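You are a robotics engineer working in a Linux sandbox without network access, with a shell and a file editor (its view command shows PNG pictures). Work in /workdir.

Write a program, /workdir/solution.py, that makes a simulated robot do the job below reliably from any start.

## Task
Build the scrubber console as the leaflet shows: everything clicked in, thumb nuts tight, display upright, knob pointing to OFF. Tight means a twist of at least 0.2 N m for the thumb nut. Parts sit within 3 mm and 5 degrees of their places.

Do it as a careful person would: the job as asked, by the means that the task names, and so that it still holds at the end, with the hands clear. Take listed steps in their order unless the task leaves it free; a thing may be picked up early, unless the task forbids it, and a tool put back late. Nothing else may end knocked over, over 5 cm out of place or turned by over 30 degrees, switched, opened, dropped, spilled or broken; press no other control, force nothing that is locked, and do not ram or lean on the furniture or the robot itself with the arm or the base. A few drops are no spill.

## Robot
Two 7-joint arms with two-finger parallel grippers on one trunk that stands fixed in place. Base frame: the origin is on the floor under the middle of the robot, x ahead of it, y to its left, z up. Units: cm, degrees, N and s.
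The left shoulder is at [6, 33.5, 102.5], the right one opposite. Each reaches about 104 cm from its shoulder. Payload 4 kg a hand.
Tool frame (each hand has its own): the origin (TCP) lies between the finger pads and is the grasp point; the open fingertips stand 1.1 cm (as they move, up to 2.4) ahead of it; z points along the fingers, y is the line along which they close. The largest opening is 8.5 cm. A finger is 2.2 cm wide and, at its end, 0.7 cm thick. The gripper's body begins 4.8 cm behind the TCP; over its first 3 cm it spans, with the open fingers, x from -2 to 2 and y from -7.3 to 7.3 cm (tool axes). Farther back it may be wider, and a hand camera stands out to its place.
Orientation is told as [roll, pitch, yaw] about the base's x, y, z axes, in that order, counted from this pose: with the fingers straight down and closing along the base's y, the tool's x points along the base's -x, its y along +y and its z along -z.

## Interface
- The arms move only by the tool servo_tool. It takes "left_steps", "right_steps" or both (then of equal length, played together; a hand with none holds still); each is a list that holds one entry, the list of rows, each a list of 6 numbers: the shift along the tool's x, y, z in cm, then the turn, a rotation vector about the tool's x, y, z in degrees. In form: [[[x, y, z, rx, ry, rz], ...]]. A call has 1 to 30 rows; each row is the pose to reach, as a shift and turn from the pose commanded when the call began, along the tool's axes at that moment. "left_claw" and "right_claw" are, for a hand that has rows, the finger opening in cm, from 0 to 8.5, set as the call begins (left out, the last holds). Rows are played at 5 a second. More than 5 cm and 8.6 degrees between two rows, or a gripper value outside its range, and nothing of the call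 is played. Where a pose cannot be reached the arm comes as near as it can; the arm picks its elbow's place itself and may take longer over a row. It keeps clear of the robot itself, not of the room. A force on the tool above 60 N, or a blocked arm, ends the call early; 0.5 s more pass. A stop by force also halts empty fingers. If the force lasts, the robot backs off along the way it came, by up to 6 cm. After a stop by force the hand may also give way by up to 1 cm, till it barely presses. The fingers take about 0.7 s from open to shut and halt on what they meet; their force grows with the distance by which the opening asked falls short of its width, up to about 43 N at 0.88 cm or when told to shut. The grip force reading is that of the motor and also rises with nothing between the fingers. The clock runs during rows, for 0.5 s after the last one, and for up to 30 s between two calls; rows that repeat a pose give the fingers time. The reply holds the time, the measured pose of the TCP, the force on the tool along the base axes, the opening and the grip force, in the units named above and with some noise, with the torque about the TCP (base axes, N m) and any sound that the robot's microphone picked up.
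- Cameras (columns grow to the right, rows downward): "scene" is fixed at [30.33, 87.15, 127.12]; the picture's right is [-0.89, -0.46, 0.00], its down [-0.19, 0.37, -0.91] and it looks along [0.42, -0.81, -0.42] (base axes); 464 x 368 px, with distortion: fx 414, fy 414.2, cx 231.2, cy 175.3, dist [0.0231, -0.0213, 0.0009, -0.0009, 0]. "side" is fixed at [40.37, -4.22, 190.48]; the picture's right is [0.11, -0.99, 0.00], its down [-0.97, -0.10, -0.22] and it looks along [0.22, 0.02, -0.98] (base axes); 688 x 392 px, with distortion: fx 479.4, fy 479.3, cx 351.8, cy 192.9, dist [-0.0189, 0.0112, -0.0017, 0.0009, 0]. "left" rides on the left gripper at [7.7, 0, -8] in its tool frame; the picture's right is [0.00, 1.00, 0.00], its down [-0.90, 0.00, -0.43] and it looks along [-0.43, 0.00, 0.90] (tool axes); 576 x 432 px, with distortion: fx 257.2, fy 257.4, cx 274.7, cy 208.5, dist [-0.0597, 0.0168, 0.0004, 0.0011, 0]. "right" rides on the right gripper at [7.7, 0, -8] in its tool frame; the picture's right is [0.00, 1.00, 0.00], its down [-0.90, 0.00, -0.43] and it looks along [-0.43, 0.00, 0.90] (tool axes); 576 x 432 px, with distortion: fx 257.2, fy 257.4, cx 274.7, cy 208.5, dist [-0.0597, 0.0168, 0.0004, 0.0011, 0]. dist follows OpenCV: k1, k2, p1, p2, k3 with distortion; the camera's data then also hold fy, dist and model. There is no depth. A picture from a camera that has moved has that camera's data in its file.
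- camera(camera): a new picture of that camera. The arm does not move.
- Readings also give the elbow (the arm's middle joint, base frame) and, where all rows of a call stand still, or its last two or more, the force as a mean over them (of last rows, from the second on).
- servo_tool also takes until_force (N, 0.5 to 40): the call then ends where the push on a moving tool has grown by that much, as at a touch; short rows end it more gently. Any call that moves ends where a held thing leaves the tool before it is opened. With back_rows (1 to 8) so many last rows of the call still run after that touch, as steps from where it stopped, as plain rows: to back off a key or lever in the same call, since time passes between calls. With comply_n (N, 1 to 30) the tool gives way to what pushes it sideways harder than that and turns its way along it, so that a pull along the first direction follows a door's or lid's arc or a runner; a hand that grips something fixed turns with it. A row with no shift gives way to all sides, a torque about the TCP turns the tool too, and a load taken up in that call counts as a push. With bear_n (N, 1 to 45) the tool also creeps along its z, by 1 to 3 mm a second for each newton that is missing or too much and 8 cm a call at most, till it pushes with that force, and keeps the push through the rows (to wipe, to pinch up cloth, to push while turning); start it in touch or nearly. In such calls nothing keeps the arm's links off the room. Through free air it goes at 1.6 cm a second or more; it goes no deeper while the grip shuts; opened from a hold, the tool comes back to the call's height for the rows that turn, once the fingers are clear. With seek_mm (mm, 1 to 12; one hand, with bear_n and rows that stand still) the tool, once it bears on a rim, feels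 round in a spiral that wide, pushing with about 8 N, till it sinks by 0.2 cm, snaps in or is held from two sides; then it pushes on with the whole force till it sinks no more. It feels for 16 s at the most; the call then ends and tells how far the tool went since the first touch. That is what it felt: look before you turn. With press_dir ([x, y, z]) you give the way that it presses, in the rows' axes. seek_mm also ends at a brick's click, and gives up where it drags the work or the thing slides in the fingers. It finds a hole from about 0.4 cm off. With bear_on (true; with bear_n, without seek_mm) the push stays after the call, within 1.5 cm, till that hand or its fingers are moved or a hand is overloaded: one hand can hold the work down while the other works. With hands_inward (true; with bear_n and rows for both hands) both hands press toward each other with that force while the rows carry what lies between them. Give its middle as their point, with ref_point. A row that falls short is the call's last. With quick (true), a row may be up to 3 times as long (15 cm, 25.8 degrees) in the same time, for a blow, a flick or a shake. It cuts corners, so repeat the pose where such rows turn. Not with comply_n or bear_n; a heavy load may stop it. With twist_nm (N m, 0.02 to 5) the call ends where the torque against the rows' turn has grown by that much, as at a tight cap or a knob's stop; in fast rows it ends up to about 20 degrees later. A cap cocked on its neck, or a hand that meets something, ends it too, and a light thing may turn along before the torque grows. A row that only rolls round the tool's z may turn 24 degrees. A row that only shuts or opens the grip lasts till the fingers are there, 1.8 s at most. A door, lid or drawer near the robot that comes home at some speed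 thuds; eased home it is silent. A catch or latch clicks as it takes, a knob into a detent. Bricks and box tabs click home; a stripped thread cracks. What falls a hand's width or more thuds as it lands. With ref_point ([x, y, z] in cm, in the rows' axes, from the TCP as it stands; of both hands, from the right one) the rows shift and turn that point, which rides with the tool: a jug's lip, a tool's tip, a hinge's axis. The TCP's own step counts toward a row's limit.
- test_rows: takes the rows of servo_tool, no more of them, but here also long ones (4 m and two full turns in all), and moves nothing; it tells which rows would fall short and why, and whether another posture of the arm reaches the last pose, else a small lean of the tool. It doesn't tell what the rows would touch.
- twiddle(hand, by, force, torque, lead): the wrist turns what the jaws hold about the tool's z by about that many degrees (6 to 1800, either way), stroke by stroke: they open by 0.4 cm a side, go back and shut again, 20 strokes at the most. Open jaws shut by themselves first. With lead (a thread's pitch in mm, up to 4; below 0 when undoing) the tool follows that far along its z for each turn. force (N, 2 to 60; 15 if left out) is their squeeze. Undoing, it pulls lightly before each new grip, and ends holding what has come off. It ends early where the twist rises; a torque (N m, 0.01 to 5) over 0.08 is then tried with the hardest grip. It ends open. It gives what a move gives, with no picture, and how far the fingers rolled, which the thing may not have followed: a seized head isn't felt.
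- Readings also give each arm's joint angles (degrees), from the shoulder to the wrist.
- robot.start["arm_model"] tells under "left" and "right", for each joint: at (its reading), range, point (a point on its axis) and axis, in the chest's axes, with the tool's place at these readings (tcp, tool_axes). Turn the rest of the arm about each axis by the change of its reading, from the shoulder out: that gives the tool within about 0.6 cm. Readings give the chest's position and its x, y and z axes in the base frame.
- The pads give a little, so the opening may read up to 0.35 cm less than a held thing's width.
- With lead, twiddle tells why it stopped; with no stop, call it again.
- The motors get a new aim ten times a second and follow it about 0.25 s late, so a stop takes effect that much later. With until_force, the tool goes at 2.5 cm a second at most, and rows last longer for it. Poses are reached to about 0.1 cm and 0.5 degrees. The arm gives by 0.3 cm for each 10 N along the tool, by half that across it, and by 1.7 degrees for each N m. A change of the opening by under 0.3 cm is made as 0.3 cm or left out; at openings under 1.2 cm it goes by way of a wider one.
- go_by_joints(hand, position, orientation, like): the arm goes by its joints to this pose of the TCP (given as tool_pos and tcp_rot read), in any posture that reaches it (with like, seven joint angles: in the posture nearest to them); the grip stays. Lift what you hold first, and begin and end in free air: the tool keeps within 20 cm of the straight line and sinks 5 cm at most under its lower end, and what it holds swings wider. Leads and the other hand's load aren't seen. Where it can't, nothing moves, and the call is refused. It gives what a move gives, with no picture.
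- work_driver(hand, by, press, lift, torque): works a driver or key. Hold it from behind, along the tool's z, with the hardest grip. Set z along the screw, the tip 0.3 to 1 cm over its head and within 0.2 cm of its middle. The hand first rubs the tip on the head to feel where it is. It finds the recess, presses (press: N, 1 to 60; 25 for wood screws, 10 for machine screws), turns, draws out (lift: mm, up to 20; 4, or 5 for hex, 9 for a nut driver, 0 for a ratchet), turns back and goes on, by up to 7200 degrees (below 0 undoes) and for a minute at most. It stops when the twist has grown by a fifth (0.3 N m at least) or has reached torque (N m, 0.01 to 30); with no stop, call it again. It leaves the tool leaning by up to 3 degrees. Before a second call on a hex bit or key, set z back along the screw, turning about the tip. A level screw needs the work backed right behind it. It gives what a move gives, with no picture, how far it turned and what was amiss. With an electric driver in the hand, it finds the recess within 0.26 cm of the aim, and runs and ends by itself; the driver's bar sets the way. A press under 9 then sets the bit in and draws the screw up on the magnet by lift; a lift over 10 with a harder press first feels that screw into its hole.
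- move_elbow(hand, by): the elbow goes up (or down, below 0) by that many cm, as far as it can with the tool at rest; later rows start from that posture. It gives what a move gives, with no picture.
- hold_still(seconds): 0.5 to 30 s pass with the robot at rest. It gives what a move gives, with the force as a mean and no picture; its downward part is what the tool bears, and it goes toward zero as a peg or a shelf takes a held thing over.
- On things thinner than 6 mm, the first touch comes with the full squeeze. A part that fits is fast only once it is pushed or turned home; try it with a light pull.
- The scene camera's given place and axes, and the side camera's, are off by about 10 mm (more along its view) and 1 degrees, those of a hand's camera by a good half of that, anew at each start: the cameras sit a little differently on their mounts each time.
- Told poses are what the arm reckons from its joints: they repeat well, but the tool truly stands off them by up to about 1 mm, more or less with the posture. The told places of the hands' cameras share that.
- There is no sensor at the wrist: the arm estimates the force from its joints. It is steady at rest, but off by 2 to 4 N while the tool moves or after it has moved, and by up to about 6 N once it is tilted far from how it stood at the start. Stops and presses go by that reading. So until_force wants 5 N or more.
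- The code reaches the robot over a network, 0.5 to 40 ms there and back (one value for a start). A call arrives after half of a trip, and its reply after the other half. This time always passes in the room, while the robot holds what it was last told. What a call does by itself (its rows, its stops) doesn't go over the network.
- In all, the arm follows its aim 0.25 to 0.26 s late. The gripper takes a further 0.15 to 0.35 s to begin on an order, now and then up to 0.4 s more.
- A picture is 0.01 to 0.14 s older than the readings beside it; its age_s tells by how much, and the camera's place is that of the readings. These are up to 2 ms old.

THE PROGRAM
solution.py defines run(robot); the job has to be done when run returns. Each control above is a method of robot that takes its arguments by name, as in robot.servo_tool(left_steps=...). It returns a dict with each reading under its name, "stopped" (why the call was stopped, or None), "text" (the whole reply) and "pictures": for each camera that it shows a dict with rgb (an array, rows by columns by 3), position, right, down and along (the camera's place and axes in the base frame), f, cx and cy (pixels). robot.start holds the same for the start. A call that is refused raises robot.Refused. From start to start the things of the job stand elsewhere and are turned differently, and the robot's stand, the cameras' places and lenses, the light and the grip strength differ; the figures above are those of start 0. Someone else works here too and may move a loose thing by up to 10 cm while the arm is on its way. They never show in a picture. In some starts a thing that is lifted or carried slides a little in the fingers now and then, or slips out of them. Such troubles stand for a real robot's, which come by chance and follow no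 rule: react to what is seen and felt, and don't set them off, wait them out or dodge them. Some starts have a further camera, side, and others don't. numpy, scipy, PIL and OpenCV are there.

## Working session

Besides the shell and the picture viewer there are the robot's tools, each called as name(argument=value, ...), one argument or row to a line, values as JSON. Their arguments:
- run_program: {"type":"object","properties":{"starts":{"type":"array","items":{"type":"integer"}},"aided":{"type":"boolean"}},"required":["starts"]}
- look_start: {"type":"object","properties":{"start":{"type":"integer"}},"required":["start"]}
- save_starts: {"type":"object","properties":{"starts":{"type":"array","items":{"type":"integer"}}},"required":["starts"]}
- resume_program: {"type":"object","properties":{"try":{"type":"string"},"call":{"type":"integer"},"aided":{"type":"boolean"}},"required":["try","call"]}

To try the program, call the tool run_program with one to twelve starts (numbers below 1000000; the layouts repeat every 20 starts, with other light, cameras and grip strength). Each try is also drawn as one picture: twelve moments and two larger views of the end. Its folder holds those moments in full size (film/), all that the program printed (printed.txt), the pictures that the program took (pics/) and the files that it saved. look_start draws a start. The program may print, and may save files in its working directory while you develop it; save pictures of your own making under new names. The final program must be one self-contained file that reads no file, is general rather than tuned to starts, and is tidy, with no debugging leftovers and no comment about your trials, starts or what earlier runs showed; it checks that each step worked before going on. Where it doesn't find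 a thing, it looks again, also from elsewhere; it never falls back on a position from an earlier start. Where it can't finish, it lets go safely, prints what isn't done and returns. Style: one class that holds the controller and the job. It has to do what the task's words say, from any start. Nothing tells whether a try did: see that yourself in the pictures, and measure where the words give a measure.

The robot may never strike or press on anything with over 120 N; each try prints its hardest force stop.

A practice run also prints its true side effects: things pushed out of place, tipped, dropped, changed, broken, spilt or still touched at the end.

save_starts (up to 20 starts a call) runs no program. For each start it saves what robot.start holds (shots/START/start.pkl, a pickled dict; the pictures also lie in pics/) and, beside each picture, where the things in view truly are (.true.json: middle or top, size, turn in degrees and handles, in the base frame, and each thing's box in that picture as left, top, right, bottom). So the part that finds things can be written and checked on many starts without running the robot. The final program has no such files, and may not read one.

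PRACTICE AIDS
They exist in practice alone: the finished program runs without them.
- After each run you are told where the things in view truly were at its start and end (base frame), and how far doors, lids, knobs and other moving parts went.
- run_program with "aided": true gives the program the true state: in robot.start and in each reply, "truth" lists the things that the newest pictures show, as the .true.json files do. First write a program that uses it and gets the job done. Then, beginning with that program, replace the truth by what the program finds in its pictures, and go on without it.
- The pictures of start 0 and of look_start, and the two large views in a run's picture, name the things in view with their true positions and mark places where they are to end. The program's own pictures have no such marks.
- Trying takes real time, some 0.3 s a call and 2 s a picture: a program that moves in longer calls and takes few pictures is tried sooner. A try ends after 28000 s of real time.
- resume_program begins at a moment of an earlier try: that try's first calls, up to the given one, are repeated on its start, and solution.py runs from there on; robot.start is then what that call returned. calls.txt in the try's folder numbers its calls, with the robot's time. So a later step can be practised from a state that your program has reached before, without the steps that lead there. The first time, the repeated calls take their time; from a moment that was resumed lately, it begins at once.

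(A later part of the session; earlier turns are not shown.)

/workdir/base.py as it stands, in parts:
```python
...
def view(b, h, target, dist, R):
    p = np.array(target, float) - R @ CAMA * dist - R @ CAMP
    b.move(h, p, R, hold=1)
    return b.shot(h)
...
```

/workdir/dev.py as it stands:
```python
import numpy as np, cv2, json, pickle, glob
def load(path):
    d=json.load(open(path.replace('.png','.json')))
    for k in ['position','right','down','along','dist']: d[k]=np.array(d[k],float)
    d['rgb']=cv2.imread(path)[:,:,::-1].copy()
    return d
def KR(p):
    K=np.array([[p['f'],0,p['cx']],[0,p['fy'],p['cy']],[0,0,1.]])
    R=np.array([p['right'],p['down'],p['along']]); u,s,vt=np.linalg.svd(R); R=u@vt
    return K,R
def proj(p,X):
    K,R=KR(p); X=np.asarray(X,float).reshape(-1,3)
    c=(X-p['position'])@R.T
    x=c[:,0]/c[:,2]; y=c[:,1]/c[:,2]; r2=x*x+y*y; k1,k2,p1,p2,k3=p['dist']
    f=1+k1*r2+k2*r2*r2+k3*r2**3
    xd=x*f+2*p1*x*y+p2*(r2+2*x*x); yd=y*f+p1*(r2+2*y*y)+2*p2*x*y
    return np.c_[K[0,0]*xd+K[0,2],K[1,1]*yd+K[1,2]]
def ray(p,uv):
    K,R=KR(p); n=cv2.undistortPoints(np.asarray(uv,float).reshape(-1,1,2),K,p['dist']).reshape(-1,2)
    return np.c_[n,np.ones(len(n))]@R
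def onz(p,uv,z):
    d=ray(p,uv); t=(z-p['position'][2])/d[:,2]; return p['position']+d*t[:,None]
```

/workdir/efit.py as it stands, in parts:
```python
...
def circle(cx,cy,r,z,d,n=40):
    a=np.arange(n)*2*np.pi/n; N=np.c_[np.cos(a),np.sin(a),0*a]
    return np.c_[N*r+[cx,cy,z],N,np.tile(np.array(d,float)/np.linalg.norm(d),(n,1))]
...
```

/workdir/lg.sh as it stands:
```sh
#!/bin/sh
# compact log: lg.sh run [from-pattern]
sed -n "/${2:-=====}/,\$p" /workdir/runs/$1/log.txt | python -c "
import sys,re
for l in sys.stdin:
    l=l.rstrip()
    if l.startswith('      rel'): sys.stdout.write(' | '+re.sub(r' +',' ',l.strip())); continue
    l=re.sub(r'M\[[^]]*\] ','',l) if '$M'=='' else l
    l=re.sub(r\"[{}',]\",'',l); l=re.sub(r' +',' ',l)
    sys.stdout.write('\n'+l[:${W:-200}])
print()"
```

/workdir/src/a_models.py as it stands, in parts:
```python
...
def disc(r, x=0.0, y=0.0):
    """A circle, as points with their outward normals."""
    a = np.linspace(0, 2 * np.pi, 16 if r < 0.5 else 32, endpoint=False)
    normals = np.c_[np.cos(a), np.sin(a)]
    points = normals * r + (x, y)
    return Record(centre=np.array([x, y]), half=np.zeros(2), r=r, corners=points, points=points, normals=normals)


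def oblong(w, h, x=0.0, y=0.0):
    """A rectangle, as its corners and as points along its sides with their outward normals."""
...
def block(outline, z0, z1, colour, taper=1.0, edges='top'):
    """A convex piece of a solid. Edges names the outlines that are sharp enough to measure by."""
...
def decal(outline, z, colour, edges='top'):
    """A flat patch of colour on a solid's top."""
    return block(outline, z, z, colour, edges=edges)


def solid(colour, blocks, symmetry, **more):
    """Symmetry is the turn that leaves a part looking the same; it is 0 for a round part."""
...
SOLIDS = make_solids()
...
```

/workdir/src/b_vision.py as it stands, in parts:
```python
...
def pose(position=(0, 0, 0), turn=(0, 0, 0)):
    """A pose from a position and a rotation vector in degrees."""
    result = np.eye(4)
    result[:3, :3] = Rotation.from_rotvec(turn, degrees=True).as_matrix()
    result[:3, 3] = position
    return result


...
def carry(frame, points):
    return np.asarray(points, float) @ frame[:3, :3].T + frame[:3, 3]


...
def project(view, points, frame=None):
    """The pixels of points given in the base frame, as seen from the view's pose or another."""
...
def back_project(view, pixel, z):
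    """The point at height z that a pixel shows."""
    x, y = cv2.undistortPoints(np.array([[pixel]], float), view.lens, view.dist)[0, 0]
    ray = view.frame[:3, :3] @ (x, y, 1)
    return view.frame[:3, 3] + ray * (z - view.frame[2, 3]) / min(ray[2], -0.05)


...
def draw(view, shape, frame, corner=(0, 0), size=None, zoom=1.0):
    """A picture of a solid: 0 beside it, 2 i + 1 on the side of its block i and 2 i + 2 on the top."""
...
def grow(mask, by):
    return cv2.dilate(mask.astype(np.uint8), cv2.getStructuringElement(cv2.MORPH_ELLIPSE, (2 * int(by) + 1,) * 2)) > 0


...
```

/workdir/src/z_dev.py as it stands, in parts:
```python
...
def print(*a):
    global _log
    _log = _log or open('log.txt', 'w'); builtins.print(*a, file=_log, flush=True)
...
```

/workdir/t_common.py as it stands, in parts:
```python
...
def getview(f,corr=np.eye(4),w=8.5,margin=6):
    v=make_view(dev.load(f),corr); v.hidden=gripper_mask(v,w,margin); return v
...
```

```bash
cd /workdir; ./lg.sh 021_start1 | grep -v -e 'claw: 8.5' -e 'until_force: 8' | cut -c1-200 | head -120
```

```text
===== display
plan display [56.56 3.19 74. ] yaw -114.0 lean 0.0 right head 66 tilt 40 room 1.48 0.1s
 #170 295.6 l 16r -> [49.98 45.01 99.89] F[1.8 -0.5 -0.5] w5.21
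 #173 301.6 r 4r claw: 4.4 -> [56.5 2.63 79.55] F[0.6 -1.2 -1.0] w4.49
 #175 304.9 r 1r claw: 0.0 -> [56.55 2.61 77.68] F[2.0 -0.8 0.2] w3.41
 #176 306.1 r 3r -> [56.5 2.64 79.19] F[1.2 1.6 -3.6] w3.41
 #177 309.4 r 12r -> [80.54 -0.55 86.14] F[0.4 0.2 -2.6] w3.41
sight display part [81.24 0.12 82.53] yaw -90.0 lean 10.0 moved [ 0.12 -0.02 0.03] seat [80.93 0.04 79.42] yaw -89.9 lean 0.0 off [-0.11 -0.01 0.04] shares [0.99 0.91]
 #179 311.0 r 5r -> [80.39 -0.59 85.04] F[2.2 1.0 0.6] w3.41 | rel [-0.03 0.16 2.01] [ 9.99 -0.1 -0.08]
sight display part [81.08 0.07 81.44] yaw -90.0 lean 10.0 moved [-0.01 -0.01 0.01] seat [80.92 0.07 79.43] yaw -89.9 lean 0.0 off [-0.12 0.02 0.05] shares [0.99 0.9 ]
 #181 312.3 r 3r -> [80.39 -0.59 85.06] F[2.3 1.0 0.5] w3.41 | rel [-0. 0.16 2.03] [ 9.99 -0.16 -0.14]
 #182 315.3 r 14r until_force: 6 -> [80.33 -0.62 83.76] F[0.5 -0.2 -1.0] w3.41 [stopped in row 13 : force] | rel [0.03 0.1 0.73] [ 9.91 -0.18 -0.18]
 #183 316.6 r 4r -> [80.3 -0.66 83.74] F[2.6 1.5 4.1] w3.41 | rel [0.05 0.07 0.72] [9.95 0.16 0.13]
 #184 318.0 r 4r -> [80.32 -0.66 83.54] F[3.0 2.9 5.5] w3.41 | rel [0.07 0.07 0.51] [ 9.59 -0.11 -0.03]
 #185 319.1 r 3r -> [80.32 -0.67 83.54] F[3.3 3.7 7.4] w3.41 | rel [0.07 0.07 0.51] [ 9.67 -0.1 0.01]
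 #186 320.3 r 3r -> [80.29 -0.68 83.59] F[4.3 -1.1 -0.4] w3.41 | rel [0.06 0.07 0.57] [10.07 0.37 -0.01]
 #187 321.4 r 1r claw: 4.4 -> [80.38 -0.56 83.46] F[3.0 2.0 -2.3] w4.37 | rel [-0.06 0.16 0.44] [10.15 0.37 -0.08]
 #188 323.1 r 6r -> [80.33 -0.59 87.56] F[0.6 1.4 -2.6] w4.37
display lies [-0. -0.12 0.36 1. ] [ 0.47 -0.3 0.08] 0.8205128205128205
 #191 329.7 r 5r claw: 0.0 -> [80.99 0.08 85.03] F[1.4 0.4 -1.5] w0.0 | rel [ 0.16 -0.25 1.9 ] [ -9.72 -13.91 -69.12]
 #192 332.2 r 10r until_force: 6 -> [81.04 0.09 84.32] F[-1.3 -0.3 0.5] w0.0 [stopped in row 10 : force] | rel [ 0.15 -0.2 1.19] [ -9.72 -13.91 -69.12]
 #193 333.6 r 4r -> [81.03 0.07 84.31] F[0.4 -0.5 5.8] w0.0 | rel [ 0.19 -0.26 1.18] [-10.26 -14.59 -69.37]
 #194 334.9 r 4r -> [81.01 0.07 84.3] F[0.6 -0.7 9.7] w0.0 | rel [ 0.18 -0.26 1.17] [-10.07 -14.33 -69.39]
 #195 336.3 r 4r -> [81.02 0.08 84.29] F[-1.2 0.2 13.3] w0.0 | rel [ 0.19 -0.24 1.16] [ -9.84 -14.5 -69.45]
 #196 337.6 r 4r -> [81.02 0.07 84.28] F[1.7 1.1 18.1] w0.0 | rel [ 0.18 -0.24 1.15] [-10.01 -14.24 -69.4 ]
 #197 338.9 r 4r -> [81.04 0.08 84.18] F[0.9 -0.4 23.1] w0.0 [heard: snap] | rel [ 0.18 -0.23 1.05] [-10.13 -14.42 -69.39]
goal [81.04 0.05 84.07]
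 #198 341.8 r 11r -> [81.0 -0.0 87.06] F[1.7 0.3 0.0] w0.0
STATE 198
===== white button
plan white button [ 57.57 -38.03 74. ] yaw -90.1 lean 0.0 right head -0 tilt 16 room 3.36 1.5s
 #201 348.8 r 4r claw: 3.9 -> [57.94 -38.02 80.13] F[0.0 -0.3 -1.7] w3.96
 #203 352.1 r 1r claw: 0.0 -> [57.89 -37.97 78.03] F[0.2 -0.9 1.8] w2.88
 #204 353.6 r 4r -> [57.9 -38.01 79.56] F[1.8 -0.7 -2.5] w2.88
 #205 357.1 r 15r -> [71.53 -4.63 86.09] F[1.3 1.5 -1.7] w2.88
sight white button part [71.58 -4.64 82.07] yaw -70.1 lean 0.3 moved [-0.01 -0.02 0.01] seat [71.42 -4.53 79.45] yaw -89.8 lean 0.0 off [-0.13 0.05 0.07] shares [0.61 0.9 ]
 #207 358.7 r 5r -> [71.33 -4.54 85.11] F[0.9 0.3 -0.1] w2.88 | rel [ 0.02 -0.04 1.64] [-0.25 -0.06 19.6 ]
sight white button part [71.39 -4.57 81.09] yaw -70.2 lean 0.3 moved [ 0.01 -0.02 0. ] seat [71.43 -4.54 79.46] yaw -89.8 lean 0.0 off [-0.12 0.04 0.08] shares [0.62 0.89]
 #209 360.0 r 3r -> [71.33 -4.54 85.12] F[1.0 0.1 -0.1] w2.88 | rel [ 0.03 -0.04 1.64] [-0.34 -0.09 19.58]
 #210 363.6 r 14r until_force: 6 -> [71.42 -4.52 83.54] F[0.7 -0.6 1.1] w2.88 [stopped in row 14 : force] | rel [0.01 0.05 0.06] [-0.34 -0.09 19.58]
 #211 365.0 r 4r -> [71.33 -4.54 83.51] F[1.2 -0.7 5.9] w2.88 | rel [ 0.02 -0.02 0.03] [-0.04 -0.04 20.18]
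 #212 366.3 r 4r -> [71.39 -4.58 83.39] F[1.7 -0.4 10.9] w2.88 [heard: snap] | rel [ 0.06 0.02 -0.09] [-0.27 0.11 19.84]
 #213 367.5 r 3r -> [71.37 -4.58 83.39] F[2.1 -1.4 1.7] w2.88 | rel [ 0.05 0.03 -0.09] [ 0.12 0.18 20.14]
 #214 368.6 r 1r claw: 3.9 -> [71.29 -4.52 83.41] F[2.7 0.0 -1.1] w3.91 | rel [-0.01 -0.05 -0.07] [ 0.12 0.18 20.14]
 #215 370.1 r 5r -> [71.27 -4.54 87.35] F[1.3 1.3 -2.7] w3.91
STATE 215
===== blue button
plan blue button [ 64.14 -25.4 74. ] yaw -90.1 lean 0.0 right head 10 tilt 16 room 3.09 1.8s
 #218 375.9 r 4r claw: 3.9 -> [64.21 -25.51 79.94] F[-0.4 0.2 -1.3] w3.96
 #220 379.0 r 1r claw: 0.0 -> [64.19 -25.52 77.92] F[0.7 -1.3 1.7] w2.88
 #221 380.2 r 3r -> [64.24 -25.57 79.42] F[-0.1 0.6 -1.7] w2.88
 #222 383.2 r 12r -> [71.49 4.61 85.96] F[-0.6 -0.5 -1.6] w2.88
sight blue button part [71.51 4.61 82.04] yaw -70.0 lean 0.2 moved [ 0.02 -0.01 -0. ] seat [71.43 4.66 79.43] yaw -89.8 lean 0.0 off [-0.09 0.03 0.05] shares [0.8 0.9]
 #224 384.9 r 5r -> [71.44 4.63 84.88] F[0.1 0.4 0.6] w2.88 | rel [0.02 0.03 1.53] [ 0.03 0.23 19.82]
sight blue button part [71.45 4.67 80.96] yaw -70.0 lean 0.2 moved [-0.01 0.04 -0. ] seat [71.43 4.66 79.42] yaw -89.8 lean 0.0 off [-0.09 0.04 0.04] shares [0.73 0.93]
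 #226 386.1 r 3r -> [71.45 4.63 84.9] F[0.2 0.4 0.3] w2.88 | rel [-0.01 0.03 1.56] [-0.02 0.22 19.81]
 #227 389.7 r 14r until_force: 6 -> [71.46 4.64 83.41] F[1.4 -0.2 2.9] w2.88 [stopped in row 14 : force] | rel [-0.02 0.04 0.07] [-0.02 0.22 19.81]
 #228 391.1 r 4r -> [71.44 4.63 83.39] F[-0.1 2.0 6.5] w2.88 | rel [0.02 0.02 0.05] [ 0.02 -0.18 19.5 ]
 #229 392.4 r 4r -> [71.46 4.67 83.33] F[1.6 0.1 9.3] w2.88 [heard: snap] | rel [-0.01 0.02 -0.01] [-0.36 -0.32 19.5 ]
 #230 393.6 r 3r -> [71.45 4.66 83.33] F[3.0 0.7 0.7] w2.88 | rel [-0.01 0.03 -0.01] [ 0.02 -0.18 19.6 ]
 #231 394.7 r 1r claw: 3.9 -> [71.36 4.59 83.35] F[1.9 0.5 -0.5] w3.91 | rel [ 0.06 -0.06 0.01] [ 0.02 -0.18 19.6 ]
 #232 396.2 r 5r -> [71.36 4.64 87.31] F[0.5 0.1 -1.8] w3.91
STATE 232
===== green button
plan green button [ 54.28 -28.29 74. ] yaw -90.1 lean 0.0 right head 10 tilt 20 room 9.00 1.4s
 #235 402.5 r 4r claw: 3.9 -> [54.32 -28.27 80.1] F[1.2 1.4 -0.3] w3.89
 #237 405.6 r 1r claw: 0.0 -> [54.37 -28.16 78.01] F[0.4 -0.8 0.8] w2.88
 #238 406.8 r 3r -> [54.32 -28.22 79.55] F[1.5 0.8 -1.9] w2.88
 #239 410.6 r 16r -> [71.65 9.2 86.06] F[1.3 1.2 0.4] w2.88
sight green button part [71.73 9.26 82.05] yaw -60.0 lean 0.2 moved [0. 0.07 0. ] seat [71.45 9.23 79.41] yaw -89.8 lean 0.0 off [-0.06 0.01 0.03] shares [0.59 0.92]
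 #241 412.2 r 5r -> [71.4 9.18 85.06] F[2.0 -0.4 -0.9] w2.88 | rel [-0.01 0.03 1.64] [-0.14 -0.07 29.76]
sight green button part [71.47 9.24 81.05] yaw -60.0 lean 0.2 moved [-0.01 -0. 0. ] seat [71.46 9.21 79.42] yaw -89.7 lean 0.0 off [-0.05 -0.01 0.04] shares [0.53 0.89]
 #243 413.4 r 3r -> [71.4 9.18 85.07] F[2.0 -0.4 -1.0] w2.88 | rel [-0.03 0.01 1.65] [-0.15 -0.1 29.7 ]
 #244 417.0 r 14r until_force: 6 -> [71.42 9.17 83.52] F[0.5 -0.7 0.6] w2.88 [stopped in row 14 : force] | rel [-0.02 0.03 0.1 ] [-0.15 -0.1 29.7 ]
 #245 418.3 r 4r -> [71.38 9.14 83.5] F[0.6 -0.6 7.3] w2.88 | rel [-0. 0.01 0.08] [ 0.25 -0.01 30.16]
 #246 419.7 r 4r -> [71.38 9.18 83.39] F[0.7 -0.2 9.1] w2.88 [heard: snap] | rel [-0.03 -0.03 -0.04] [-0.38 -0.1 30.23]
 #247 420.8 r 3r -> [71.37 9.16 83.39] F[1.1 0.1 0.5] w2.88 | rel [-0.03 -0.03 -0.03] [-0.14 0.12 30.27]
 #248 421.9 r 1r claw: 3.9 -> [71.38 9.12 83.38] F[1.8 -0.3 1.0] w3.91 | rel [-0.02 0. -0.04] [ 0.24 0.5 30.24]
 #249 423.7 r 6r -> [71.39 9.07 87.41] F[1.0 -0.1 -2.2] w3.91
STATE 249
===== knob
plan knob [ 61.84 -44.78 74. ] yaw -25.0 lean 0.0 right head 25 tilt 16 room 4.08 1.8s
 #252 431.7 r 4r claw: 4.0 -> [61.89 -44.68 79.5] F[1.3 -0.5 -1.0] w4.01
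 #254 435.2 r 1r claw: 0.0 -> [61.82 -44.7 77.05] F[-0.1 0.7 -0.4] w3.0
 #255 436.5 r 4r -> [61.79 -44.74 78.56] F[1.3 0.1 -2.6] w3.0
 #256 440.2 r 15r -> [71.71 -9.17 86.44] F[0.9 -0.3 -0.3] w3.0
sight knob part [71.69 -9.12 83.39] yaw -90.0 lean 0.3 moved [0.01 0.03 0. ] seat [71.44 -9.19 80.81] yaw -89.9 lean 0.0 off [-0.13 -0.01 0.05] shares [0.75 0.85]
 #258 441.9 r 5r -> [71.47 -9.25 85.44] F[1.3 0.3 -0.5] w3.0 | rel [0. 0.04 1.58] [ 0.28 0.11 -0.19]
sight knob part [71.48 -9.21 82.4 ] yaw -90.1 lean 0.2 moved [ 0. -0.02 0. ] seat [71.45 -9.2 80.79] yaw -90.0 lean 0.0 off [-0.12 -0.02 0.03] shares [0.93 0.83]
 #260 443.1 r 3r -> [71.46 -9.25 85.42] F[1.3 0.3 -0.5] w3.0 | rel [0.02 0.02 1.59] [ 0.13 0.08 -0.15]
 #261 445.1 r 14r until_force: 6 -> [71.5 -9.3 84.89] F[0.3 -1.1 1.6] w3.0 [stopped in row 8 : force] | rel [0.07 0.06 1.06] [ 0.13 0.08 -0.15]
 #262 446.5 r 4r -> [71.47 -9.3 84.3] F[4.0 -0.2 0.9] w3.0 | rel [0.09 0. 0.47] [-0.46 -0.31 0.26]
 #263 447.8 r 4r -> [71.45 -9.3 83.98] F[4.0 1.4 2.9] w3.0 | rel [ 0.09 -0.01 0.15] [-0.18 -0.29 0.22]
 #264 449.2 r 4r -> [71.45 -9.32 83.97] F[4.0 0.0 7.9] w3.0 | rel [0.09 0. 0.14] [-0.01 0.07 -0.17]
 #265 450.5 r 4r -> [71.46 -9.32 83.96] F[5.6 -0.5 16.4] w3.0 | rel [ 0.08 -0. 0.13] [-0.36 0.11 -0.13]
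 #266 451.8 r 4r -> [71.48 -9.27 83.83] F[6.2 -0.2 20.0] w3.0 [heard: snap] | rel [ 0.05 0.01 -0. ] [-0.4 -0.24 0.09]
 #267 453.4 r 5r -> [71.47 -9.25 83.83] F[1.7 -3.3 2.3] w3.0 | rel [ 0.04 0.02 -0. ] [-0.1 -0.36 0.02]
 #268 454.5 r 1r claw: 4.0 -> [71.41 -9.19 83.8] F[0.1 0.0 -0.6] w4.03 | rel [-0.04 -0.03 -0.03] [0.13 0.08 0.05]
 #269 456.0 r 5r -> [71.42 -9.22 87.81] F[0.9 0.1 0.9] w4.03
STATE 269
===== stop button
plan stop button [ 66.21 -37.06 74. ] yaw -90.1 lean 0.0 right head -0 tilt 16 room 7.03 1.2s
 #272 462.2 r 4r claw: 4.8 -> [66.32 -37.11 81.61] F[2.4 0.1 0.1] w4.8
 #274 466.1 r 1r claw: 0.0 -> [66.3 -37.06 79.02] F[1.4 1.3 -1.0] w3.77
 #275 467.6 r 4r -> [66.4 -37.03 80.52] F[0.3 -0.9 -0.8] w3.77
 #276 470.9 r 14r -> [75.15 0.2 88.16] F[1.2 -0.7 -0.8] w3.77
sight stop button part [75.11 0.15 83.14] yaw -60.1 lean 0.1 moved [-0.03 -0. -0. ] seat [75.14 0.05 79.68] yaw -89.8 lean 0.0 off [-0.1 0.01 0.01] shares [0.55 0.91]
 #278 472.6 r 5r -> [75.18 0.07 87.16] F[1.4 1.5 -1.9] w3.77 | rel [0.03 0. 2.45] [-0.07 -0.12 29.73]
sight stop button part [75.2 -0.04 82.13] yaw -60.1 lean 0.1 moved [ 0.07 -0.06 -0. ] seat [75.14 0.04 79.69] yaw -89.8 lean 0.0 off [-0.1 0.01 0.02] shares [0.59 0.91]
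 #280 473.8 r 3r -> [75.19 0.07 87.17] F[1.4 1.3 -2.0] w3.77 | rel [0.08 0.07 2.45] [-0.07 -0.13 29.74]
 #281 477.7 r 19r until_force: 6 -> [75.18 0.07 84.97] F[0.3 -0.1 1.1] w3.77 [stopped in row 17 : force] | rel [0.08 0.06 0.25] [-0.07 -0.13 29.74]
 #282 479.1 r 4r -> [75.17 0.06 84.95] F[0.6 1.4 4.7] w3.77 | rel [0.06 0.06 0.23] [ 0.05 0.21 29.62]
 #283 480.4 r 4r -> [75.17 0.07 84.83] F[3.1 0.8 10.7] w3.77 [heard: snap] | rel [0.09 0.05 0.11] [-0.14 -0.25 29.61]
 #284 481.6 r 3r -> [75.15 0.06 84.84] F[1.8 0.8 2.5] w3.77 | rel [0.08 0.07 0.12] [ 0.35 -0.12 29.61]
 #285 482.7 r 1r claw: 4.8 -> [75.08 0.11 84.81] F[2.2 -0.1 -0.9] w4.8 | rel [ 0. -0.05 0.09] [-0.07 0.27 29.65]
 #286 484.4 r 6r -> [75.07 0.12 88.83] F[0.3 1.0 -1.7] w4.8
STATE 286
```

```bash
cd /workdir
ls runs/021_start1/ runs/021_start1/pics | tr '\n' ' '; cat mont.py; cat t_common.py
```

```text
runs/021_start1/: calls.txt film film.png log.txt ov_178_display.jpg ov_180_display.jpg ov_206_white_button.jpg ov_208_white_button.jpg ov_223_blue_button.jpg ov_225_blue_button.jpg ov_240_green_button.jpg ov_242_green_button.jpg ov_257_knob.jpg ov_259_knob.jpg ov_277_stop_button.jpg ov_279_stop_button.jpg pics printed.txt solution.py state_198.pkl state_215.pkl state_232.pkl state_249.pkl state_269.pkl state_286.pkl  runs/021_start1/pics: 209_right.json 209_right.png 216_right.json 216_right.png 218_right.json 218_right.png 229_right.json 229_right.png 240_right.json 240_right.png 246_right.json 246_right.png 248_right.json 248_right.png 258_right.json 258_right.png 265_right.json 265_right.png 267_right.json 267_right.png 277_right.json 277_right.png 283_right.json 283_right.png 285_right.json 285_right.png 295_right.json 295_right.png 301_right.json 301_right.png 303_right.json 303_right.png 316_right.json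 316_right.png 323_right.json 323_right.png 325_right.json 325_right.png import sys,cv2,numpy as np
# usage: mont.py out cols scale rot files...
out,cols,sc,rot=sys.argv[1],int(sys.argv[2]),float(sys.argv[3]),int(sys.argv[4])
ims=[]
for f in sys.argv[5:]:
    im=cv2.imread(f)
    if rot: im=im[::-1,::-1].copy()
    im=cv2.resize(im,None,fx=sc,fy=sc,interpolation=cv2.INTER_CUBIC if sc>1 else cv2.INTER_AREA)
    cv2.putText(im,'/'.join(f.split('/')[-3::2]) if 'runs' in f else f.split('/')[-1],(4,14),0,0.45,(0,255,255),1)
    ims.append(im)
H=max(i.shape[0] for i in ims);W=max(i.shape[1] for i in ims)
ims=[cv2.copyMakeBorder(i,0,H-i.shape[0],0,W-i.shape[1],0) for i in ims]
while len(ims)%cols: ims.append(np.zeros_like(ims[0]))
cv2.imwrite(out,np.vstack([np.hstack(ims[i:i+cols]) for i in range(0,len(ims),cols)]))
import json,glob,re,sys,time
exec(open('/workdir/src/a_models.py').read()+open('/workdir/src/b_vision.py').read())
import dev
def truth(run):
    s=int(re.search(r'start(\d+)',run).group(1))%20; T={}
    for f in glob.glob(f'/workdir/shots/{s}/pics/*.true.json'):
        for t in json.load(open(f))['things']: T[tuple(t['centre'])]=t
    return list(T.values())
def getview(f,corr=np.eye(4),w=8.5,margin=6):
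    v=make_view(dev.load(f),corr); v.hidden=gripper_mask(v,w,margin); return v
def overlay(v,items,sc=1):
    im=np.clip(v.rgb,0,255).astype(np.uint8)[:,:,::-1].copy(); im=cv2.resize(im,None,fx=sc,fy=sc,interpolation=cv2.INTER_CUBIC)
    for c in cv2.findContours(cv2.resize(v.hidden,None,fx=sc,fy=sc),cv2.RETR_LIST,cv2.CHAIN_APPROX_NONE)[0]: cv2.polylines(im,[c],True,(255,255,0))
    for k,fr in items:
        e=find_edges(v,SOLIDS[k],fr,v.frame,1.5)
        for u in project(v,carry(fr,e.points)): cv2.circle(im,tuple(((u+.5)*sc-.5).round().astype(int)),max(1,sc//3),(255,0,255),-1)
    return im
RUNS=['runs/007_start1']+[f'runs/008_start{s}' for s in (9,12,13,18,26,37)]
```

```bash
cd /workdir && python - <<'E'
import cv2,numpy as np
a=cv2.imread('runs/021_start1/pics/295_right.png'); b=cv2.imread('runs/021_start1/pics/303_right.png'); c=cv2.imread('runs/021_start1/ov_259_knob.jpg')
def z(im,x,y,r): return cv2.resize(im[y-r:y+r,x-r:x+r],(480,480),interpolation=cv2.INTER_CUBIC)
cv2.imwrite('v/k.png',np.vstack([np.hstack([z(a,283,235,45),z(b,283,272,45),z(c,566,544,90)]),np.hstack([cv2.resize(a,(720,540)),cv2.resize(b,(720,540))])]))
E
```

```text
(no output)
```

View /workdir/v/k.png

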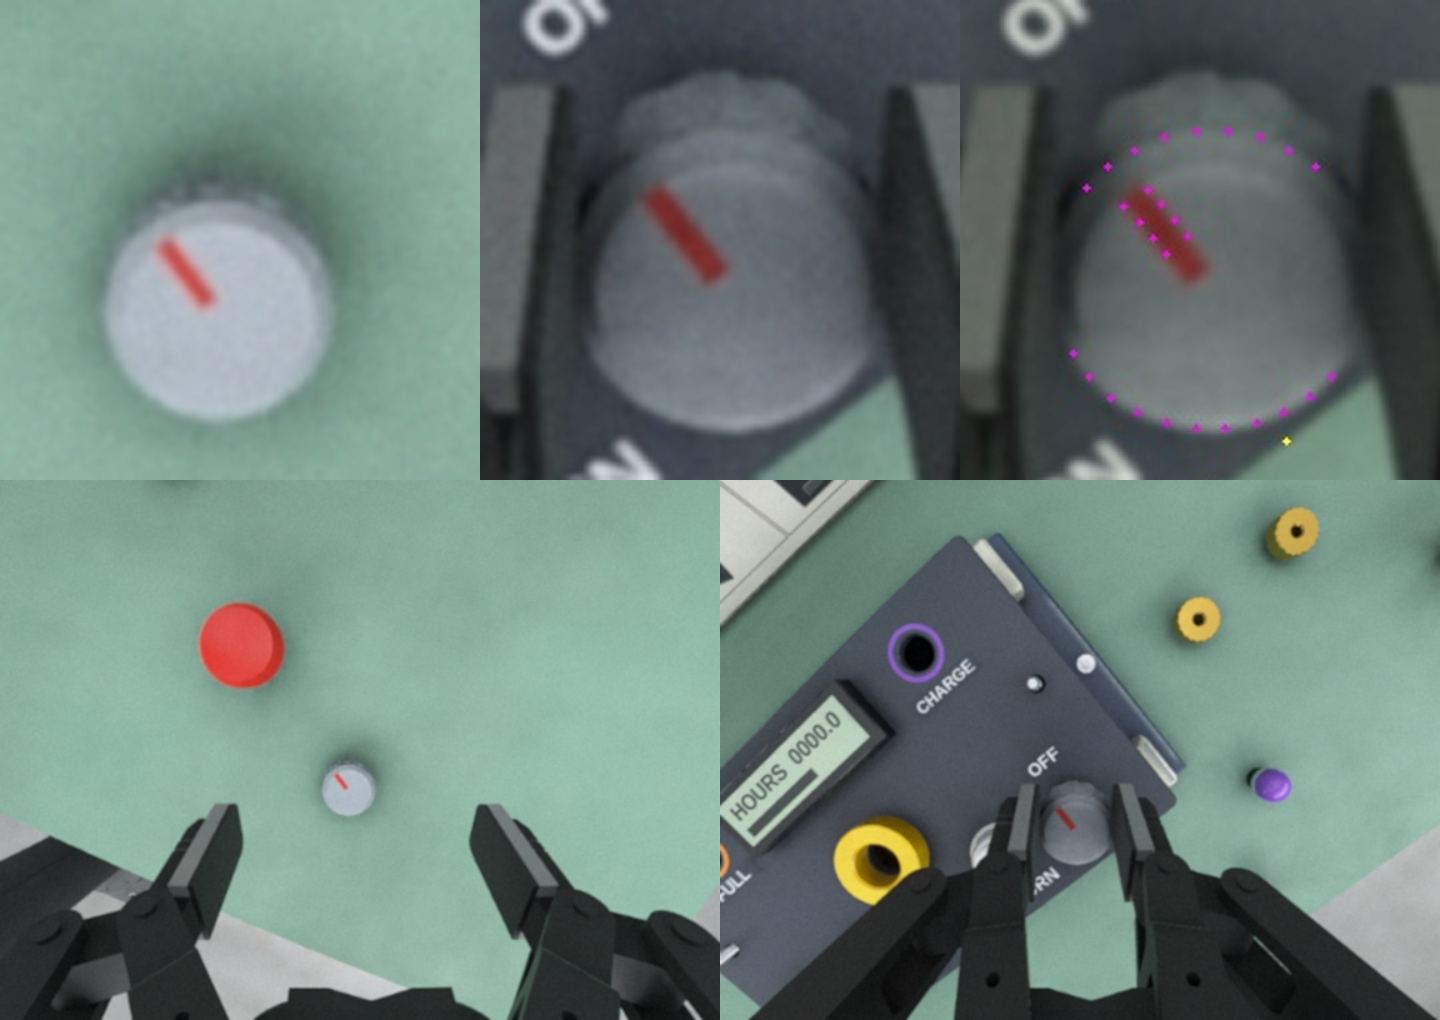

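```bash
cd /workdir && cat dev.py | head -30; cat > t_knob.py <<'E'
exec(open('/workdir/t_common.py').read())
import pickle
st=pickle.load(open('runs/021_start1/state_249.pkl','rb'))
M=st['mount']['right']
def pointer(view, frame):
    shape = SOLIDS['knob']
    rows, columns = np.nonzero(grow(draw(view, shape, frame) == 0, 1) == 0)
    r, g, b = view.rgb[rows, columns].T
    redness = np.maximum(r - np.maximum(g, b) - 15, 0)
    k=redness>0
    top = carry(frame, (0, 0, shape.size[2]))
    P=np.array([back_project(view,p,top[2]) for p in np.c_[columns,rows][k]])[:,:2]
    c=np.average(P,0,redness[k]); C=np.cov(P.T,aweights=redness[k])
    w,V=np.linalg.eigh(C); d=V[:,1]*np.sign(V[:,1]@(c-top[:2]))
    return np.degrees(np.arctan2(d[1],d[0]))-90, np.sqrt(12*w), c-top[:2]
ims=[]
for f,fr in (('295',pose((61.84,-44.72,74),(0,0,-29))),('301',pose((71.69,-9.12,83.39),(0,0,-93))),('303',pose((71.48,-9.21,82.4),(0,0,-93)))):
    v=getview(f'runs/021_start1/pics/{f}_right.png',M,3.0 if f!='295' else 8.5,3)
    print(pointer(v,fr))
    SOLIDS['k2']=solid('grey',[block(disc(1.5),0,1.3,'grey',edges='foot'),block(disc(1.42),1.3,1.55,'grey',edges='top'),block(disc(1.28),1.55,1.8,'grey',edges='top'),decal(oblong(0.26,1.0,0,0.7),1.82,'red')],360)
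    sc=8; im=cv2.resize(np.clip(v.rgb*1.5-30,0,255).astype(np.uint8)[:,:,::-1],None,fx=sc,fy=sc,interpolation=cv2.INTER_CUBIC).copy()
    for u in project(v,carry(fr,SOLIDS['k2'].points)): cv2.circle(im,tuple(((u+.5)*sc-.5).round().astype(int)),2,(255,0,255),-1)
    c=(project(v,carry(fr,(0,0,1)))[0]*sc).astype(int); ims.append(im[c[1]-300:c[1]+300,c[0]-280:c[0]+280])
cv2.imwrite('v/k.png',np.hstack(ims))
E
python t_knob.py
```

```text
import numpy as np, cv2, json, pickle, glob
def load(path):
    d=json.load(open(path.replace('.png','.json')))
    for k in ['position','right','down','along','dist']: d[k]=np.array(d[k],float)
    d['rgb']=cv2.imread(path)[:,:,::-1].copy()
    return d
def KR(p):
    K=np.array([[p['f'],0,p['cx']],[0,p['fy'],p['cy']],[0,0,1.]])
    R=np.array([p['right'],p['down'],p['along']]); u,s,vt=np.linalg.svd(R); R=u@vt
    return K,R
def proj(p,X):
    K,R=KR(p); X=np.asarray(X,float).reshape(-1,3)
    c=(X-p['position'])@R.T
    x=c[:,0]/c[:,2]; y=c[:,1]/c[:,2]; r2=x*x+y*y; k1,k2,p1,p2,k3=p['dist']
    f=1+k1*r2+k2*r2*r2+k3*r2**3
    xd=x*f+2*p1*x*y+p2*(r2+2*x*x); yd=y*f+p1*(r2+2*y*y)+2*p2*x*y
    return np.c_[K[0,0]*xd+K[0,2],K[1,1]*yd+K[1,2]]
def ray(p,uv):
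    K,R=KR(p); n=cv2.undistortPoints(np.asarray(uv,float).reshape(-1,1,2),K,p['dist']).reshape(-1,2)
    return np.c_[n,np.ones(len(n))]@R
def onz(p,uv,z):
    d=ray(p,uv); t=(z-p['position'][2])/d[:,2]; return p['position']+d*t[:,None]
(np.float64(-28.18250194192811), array([0.29345696, 0.91691147]), array([0.22304606, 0.59220916]))
(np.float64(-93.23133531639525), array([0.24607748, 0.9417959 ]), array([0.61344352, 0.01784398]))
(np.float64(-93.1757577730952), array([0.24490823, 0.94121106]), array([0.60043482, 0.01644978]))
```

View /workdir/v/k.png

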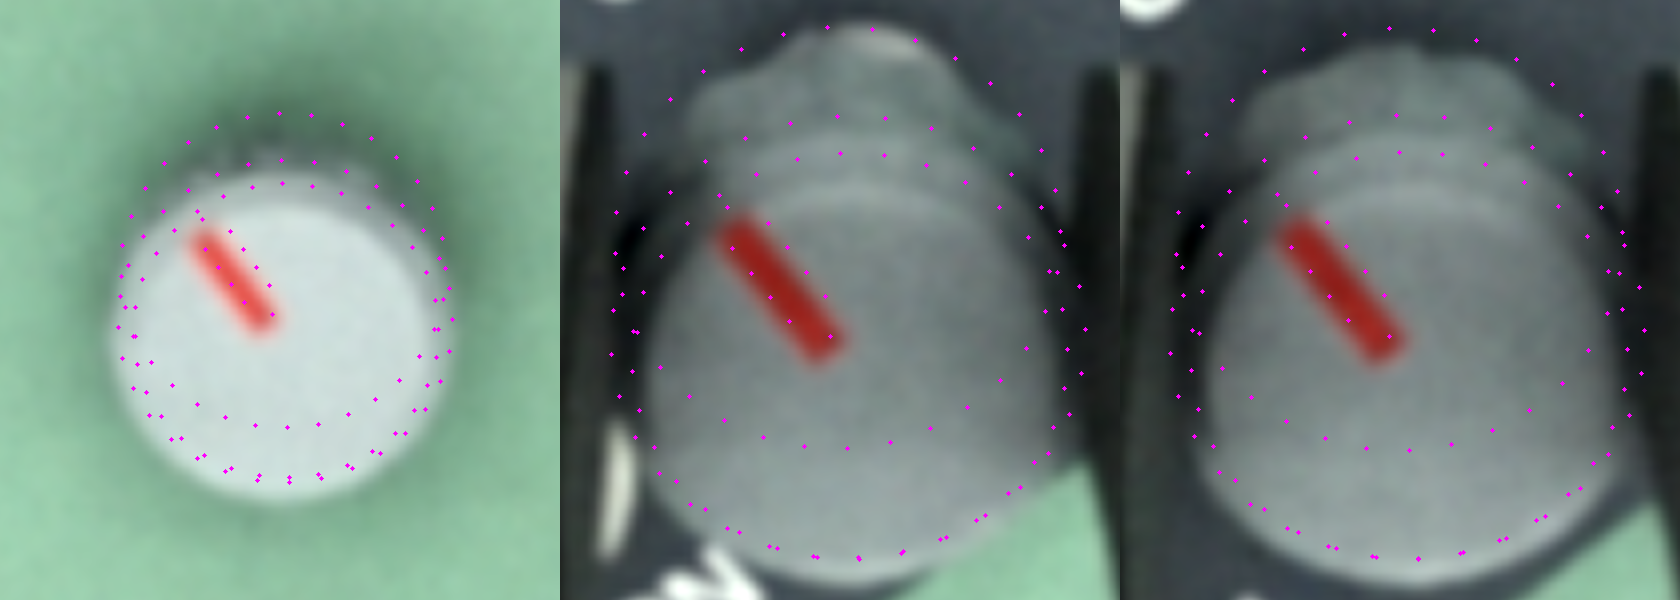

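```bash
cd /workdir && ./lg.sh 016_start1 | sed -n '1,/===== nut/p' | grep -e ===== -e 'rel ' -e sight | grep -v -e 'claw:' | sed -e 's/-> \[[^]]*\]//' -e 's/part \[.*moved/moved/' | cut -c1-150 | head -90
```

```text
===== board
sight board moved [-0.03 0.06 0. ] seat [76.05 0.01 75.96] yaw -89.8 lean 0.0 off [ 0.01 -0.02 -0.02] shares [0.8 0.94]
 #43 87.2 r 5r  F[1.0 0.5 -3.9] w3.41 | rel [-0.02 -0. 1.59] [-0.01 -0.02 0.22]
sight board moved [ 0.01 -0.03 0.01] seat [76.07 -0.02 75.97] yaw -89.8 lean 0.0 off [ 0.03 -0.06 -0. ] shares [0.81 0.89]
 #45 88.5 r 3r  F[0.4 -1.7 -2.9] w3.41 | rel [0.01 0.02 1.62] [-0.05 -0.01 0.2 ]
 #46 92.1 r 14r until_force: 6  F[0.0 0.1 0.2] w3.41 [stopped in row 14 : force] | rel [-0.02 -0.01 -0.01] [-0.06 0.46 0.18]
 #47 93.4 r 4r  F[0.7 -0.9 4.9] w3.41 | rel [ 0.02 -0.02 -0.06] [-0.45 0.28 -0.19]
 #48 94.6 r 3r  F[-0.9 -1.2 6.2] w3.41 | rel [ 0.02 -0. -0.05] [-0.15 -0.1 -0.33]
 #49 95.7 r 3r  F[-0.9 -0.4 10.4] w3.41 | rel [ 0.01 0.02 -0.06] [ 0.25 -0.28 -0. ]
 #50 96.8 r 3r  F[0.3 0.4 -0.6] w3.41 | rel [ 0.01 -0.01 -0.04] [ 0.15 -0.38 -0.04]
===== relay
sight relay moved [-0.08 -0. 0. ] seat [78.11 5.47 76.49] yaw -90.0 lean 0.0 off [-0.03 0.03 -0.04] shares [0.41 0.7 ]
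 #62 118.7 l 5r  F[-0.4 -0.2 1.1] w2.81 | rel [-0.03 0.03 1.12] [ 0.19 -0.01 -0.04]
sight relay moved [0.13 0. 0. ] seat [78.08 5.45 76.51] yaw -89.9 lean 0.0 off [-0.06 0.01 -0.01] shares [0.45 0.71]
 #64 120.0 l 3r  F[-0.2 -0.8 1.1] w2.81 | rel [-0.09 0.09 1.1 ] [ 0.26 0. -0.08]
 #65 122.4 l 10r until_force: 6  F[-1.8 -0.9 2.1] w2.81 [stopped in row 9 : force] | rel [0.04 0.12 0.5 ] [ 0.46 -0.19 -0.14]
 #66 123.7 l 4r  F[2.1 -3.6 6.4] w2.81 | rel [0.04 0.09 0.46] [-0.44 0.29 0.3 ]
 #67 125.0 l 4r  F[0.3 -3.5 11.6] w2.81 | rel [0.07 0.08 0.39] [-0.54 -0.09 -0.21]
 #68 126.4 l 4r  F[-1.4 -2.9 15.2] w2.81 | rel [0.06 0.08 0.27] [-0.04 0.29 0.2 ]
 #69 127.7 l 4r  F[-0.1 -3.1 19.8] w2.81 | rel [0.05 0.06 0.18] [-0.04 -0.09 0.09]
 #70 129.1 l 4r  F[1.5 -2.3 22.0] w2.81 [heard: snap] | rel [ 0.05 0.06 -0.16] [-0.64 0.19 0.07]
 #71 130.6 l 5r  F[1.9 -2.2 3.5] w2.81 | rel [ 0.06 -0.02 -0.14] [-0.14 0.19 -0.03]
===== relay
sight relay moved [ 0.12 -0. 0. ] seat [73.83 5.53 76.48] yaw -89.9 lean 0.0 off [-0.11 0.08 -0.04] shares [0.67 0.78]
 #82 147.8 l 5r  F[-0.9 -1.6 0.6] w2.81 | rel [-0.01 0.02 1.13] [ 0.08 -0.39 0.01]
sight relay moved [-0.01 0. 0. ] seat [73.85 5.51 76.49] yaw -90.0 lean 0.0 off [-0.09 0.07 -0.04] shares [0.31 0.78]
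 #84 149.1 l 3r  F[-1.3 -1.9 0.1] w2.81 | rel [0.03 0.08 1.09] [ 0.07 -0.38 0.09]
 #85 151.5 l 11r until_force: 6  F[-0.2 -1.3 2.3] w2.81 [stopped in row 9 : force] | rel [0.03 0.12 0.54] [ 0.17 -0.38 0.09]
 #86 152.8 l 4r  F[1.4 -1.9 6.5] w2.81 | rel [0.02 0.11 0.47] [-0.43 0.37 0.07]
 #87 154.2 l 4r  F[2.1 -2.4 10.5] w2.81 | rel [0.02 0.12 0.4 ] [-0.13 0.18 -0. ]
 #88 155.5 l 4r  F[1.0 -1.8 15.4] w2.81 | rel [0.03 0.12 0.25] [-0.53 -0.01 0.03]
 #89 156.8 l 4r  F[-0.3 -1.2 20.3] w2.81 | rel [0.03 0.12 0.2 ] [-0.33 -0.1 -0. ]
 #90 158.2 l 4r  F[1.6 -1.6 22.5] w2.81 [heard: snap] | rel [ 0.02 0.14 -0.12] [0.17 0.27 0.03]
 #91 159.7 l 5r  F[4.3 -2.7 1.1] w2.81 | rel [ 0.03 0.14 -0.1 ] [ 0.17 0.18 -0. ]
===== yellow fuse
sight yellow fuse moved [-0.01 0.04 -0. ] seat [72.83 -4.89 76.49] yaw -90.1 lean 0.0 off [-0.08 0.06 -0.03] shares [0.73 0.76]
 #102 177.6 l 5r  F[-0.5 -0.3 0.6] w2.21 | rel [-0.04 -0.05 1.01] [-0.19 -0.01 -0.16]
sight yellow fuse moved [ 0.03 0.1 -0. ] seat [72.82 -4.91 76.5 ] yaw -90.1 lean 0.0 off [-0.09 0.04 -0.02] shares [0.93 0.7 ]
 #104 178.9 l 3r  F[-0.7 -0.3 0.2] w2.21 | rel [-0.05 -0.06 1. ] [-0.2 -0.01 -0.31]
 #105 181.3 l 10r until_force: 6  F[-0.6 -0.3 1.3] w2.21 [stopped in row 9 : force] | rel [0.03 0.07 0.52] [ 0.2 -0.1 -0.25]
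 #106 182.6 l 4r  F[-0.6 -0.5 5.6] w2.21 | rel [0.01 0.01 0.45] [-0.2 0.08 0.03]
 #107 184.0 l 4r  F[0.5 -0.5 10.1] w2.21 | rel [0.02 0. 0.36] [-0.2 0.08 0.03]
 #108 185.3 l 4r  F[0.4 0.4 14.6] w2.21 | rel [0. 0.01 0.2 ] [-0.5 0.35 -0.05]
 #109 186.6 l 4r  F[1.1 -0.4 16.3] w2.21 [heard: snap] | rel [ 0.01 0. -0.16] [-0.2 0.17 -0.03]
 #110 188.0 l 4r  F[1.8 -2.0 2.8] w2.21 | rel [ 0.01 -0. -0.13] [0. 0.08 0.23]
===== red fuse
sight red fuse moved [ 0. 0.1 -0. ] seat [75.87 -4.91 76.5 ] yaw -90.0 lean 0.0 off [-0.15 0.05 -0.02] shares [0.73 0.72]
 #121 208.0 l 5r  F[1.8 0.3 1.6] w2.21 | rel [-0.07 0. 1.09] [-0.07 0. 0.25]
sight red fuse moved [ 0.01 0. -0. ] seat [75.86 -4.9 76.5 ] yaw -90.0 lean 0.0 off [-0.15 0.06 -0.02] shares [0.93 0.73]
 #123 209.3 l 3r  F[1.9 0.3 1.9] w2.21 | rel [-0.06 0.02 1.07] [0.03 0.01 0.3 ]
 #124 211.7 l 11r until_force: 6  F[1.4 0.3 4.4] w2.21 [stopped in row 10 : force] | rel [0. 0.08 0.53] [ 0.13 -0.09 0.26]
 #125 213.1 l 4r  F[2.3 -0.7 8.4] w2.21 | rel [0.01 0.05 0.45] [-0.07 0.19 -0.22]
 #126 214.4 l 4r  F[2.9 -0.1 12.3] w2.21 | rel [-0.01 0.05 0.39] [-0.47 -0.08 0.16]
 #127 215.7 l 4r  F[3.1 0.6 15.9] w2.21 | rel [-0.01 0.04 0.21] [-0.27 0.37 -0.14]
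 #128 217.1 l 4r  F[3.2 -0.1 16.3] w2.21 [heard: snap] | rel [-0. 0.05 -0.16] [-0.07 0.19 -0.22]
 #129 218.4 l 4r  F[4.4 -0.2 4.2] w2.21 | rel [-0. 0.05 -0.14] [ 0.13 -0.27 -0.22]
===== green fuse
sight green fuse moved [-0.01 0.05 -0. ] seat [79.01 -4.96 76.57] yaw -89.8 lean 0.0 off [-0.14 -0. -0. ] shares [0.8 0.59]
 #141 244.3 r 5r  F[-0.9 0.8 2.4] w2.21 | rel [-0.01 0.03 1.09] [0.09 0.19 0.22]
sight green fuse moved [-0. -0. -0.] seat [79.01 -4.96 76.58] yaw -89.7 lean 0.0 off [-0.14 -0.01 -0. ] shares [0.8 0.68]
 #143 245.6 r 3r  F[-0.9 0.7 2.5] w2.21 | rel [-0.02 0.02 1.1 ] [0.16 0.19 0.09]
 #144 248.4 r 10r until_force: 6  F[0.2 0.3 2.5] w2.21 [stopped in row 10 : force] | rel [-0.01 0.07 0.46] [0.16 0.19 0.09]
 #145 249.8 r 4r  F[1.3 -1.4 6.7] w2.21 | rel [0.01 0.01 0.35] [-0.35 -0.38 0.09]
 #146 251.1 r 4r  F[1.7 -0.2 10.6] w2.21 | rel [-0.01 0.01 0.21] [-0.25 -0.19 -0.25]
 #147 252.4 r 4r  F[2.0 0.4 13.9] w2.21 | rel [-0. -0.01 0.13] [-0.14 0.09 0.15]
 #148 253.8 r 4r  F[2.6 0.0 16.3] w2.21 [heard: snap] | rel [-0.01 0.01 -0.22] [-0.15 -0.28 0.12]
 #149 255.1 r 4r  F[3.2 -1.3 1.4] w2.21 | rel [-0. 0.02 -0.2 ] [ 0.05 -0.19 -0.15]
===== fascia
sight fascia moved [0.01 0.07 0.01] seat [76.03 0.04 79.92] yaw -90.1 lean 0.0 off [-0. 0. 0.] shares [0.88 0. ]
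 #161 279.5 l 5r  F[0.9 0.2 -2.0] w4.15 | rel [-0.02 0. 1.97] [-0.09 0.19 -0.05]
sight fascia moved [ 0.02 -0.02 -0.01] seat [76.03 0.04 79.92] yaw -90.1 lean 0.0 off [-0. 0. 0.] shares [0.87 0. ]
 #163 280.7 l 3r  F[0.5 0.3 -2.7] w4.15 | rel [-0.05 -0.01 2.03] [ 0.06 0.06 -0.06]
 #164 285.0 l 17r until_force: 6  F[1.1 0.6 -1.6] w4.15 [stopped in row 17 : force] | rel [-0.01 0.01 0.06] [-0.04 0.06 0.04]
 #165 286.3 l 4r  F[1.5 1.6 4.0] w4.15 | rel [-0.05 -0.07 0.04] [-0.14 0.06 0.04]
 #166 287.6 l 4r  F[1.0 1.4 8.5] w4.15 | rel [-0.05 -0.07 0.04] [-0.14 0.06 -0.06]
 #167 288.8 l 3r  F[1.1 1.0 0.5] w4.15 | rel [-0.04 -0.09 0.04] [-0.24 0.06 -0.06]
===== nut
```

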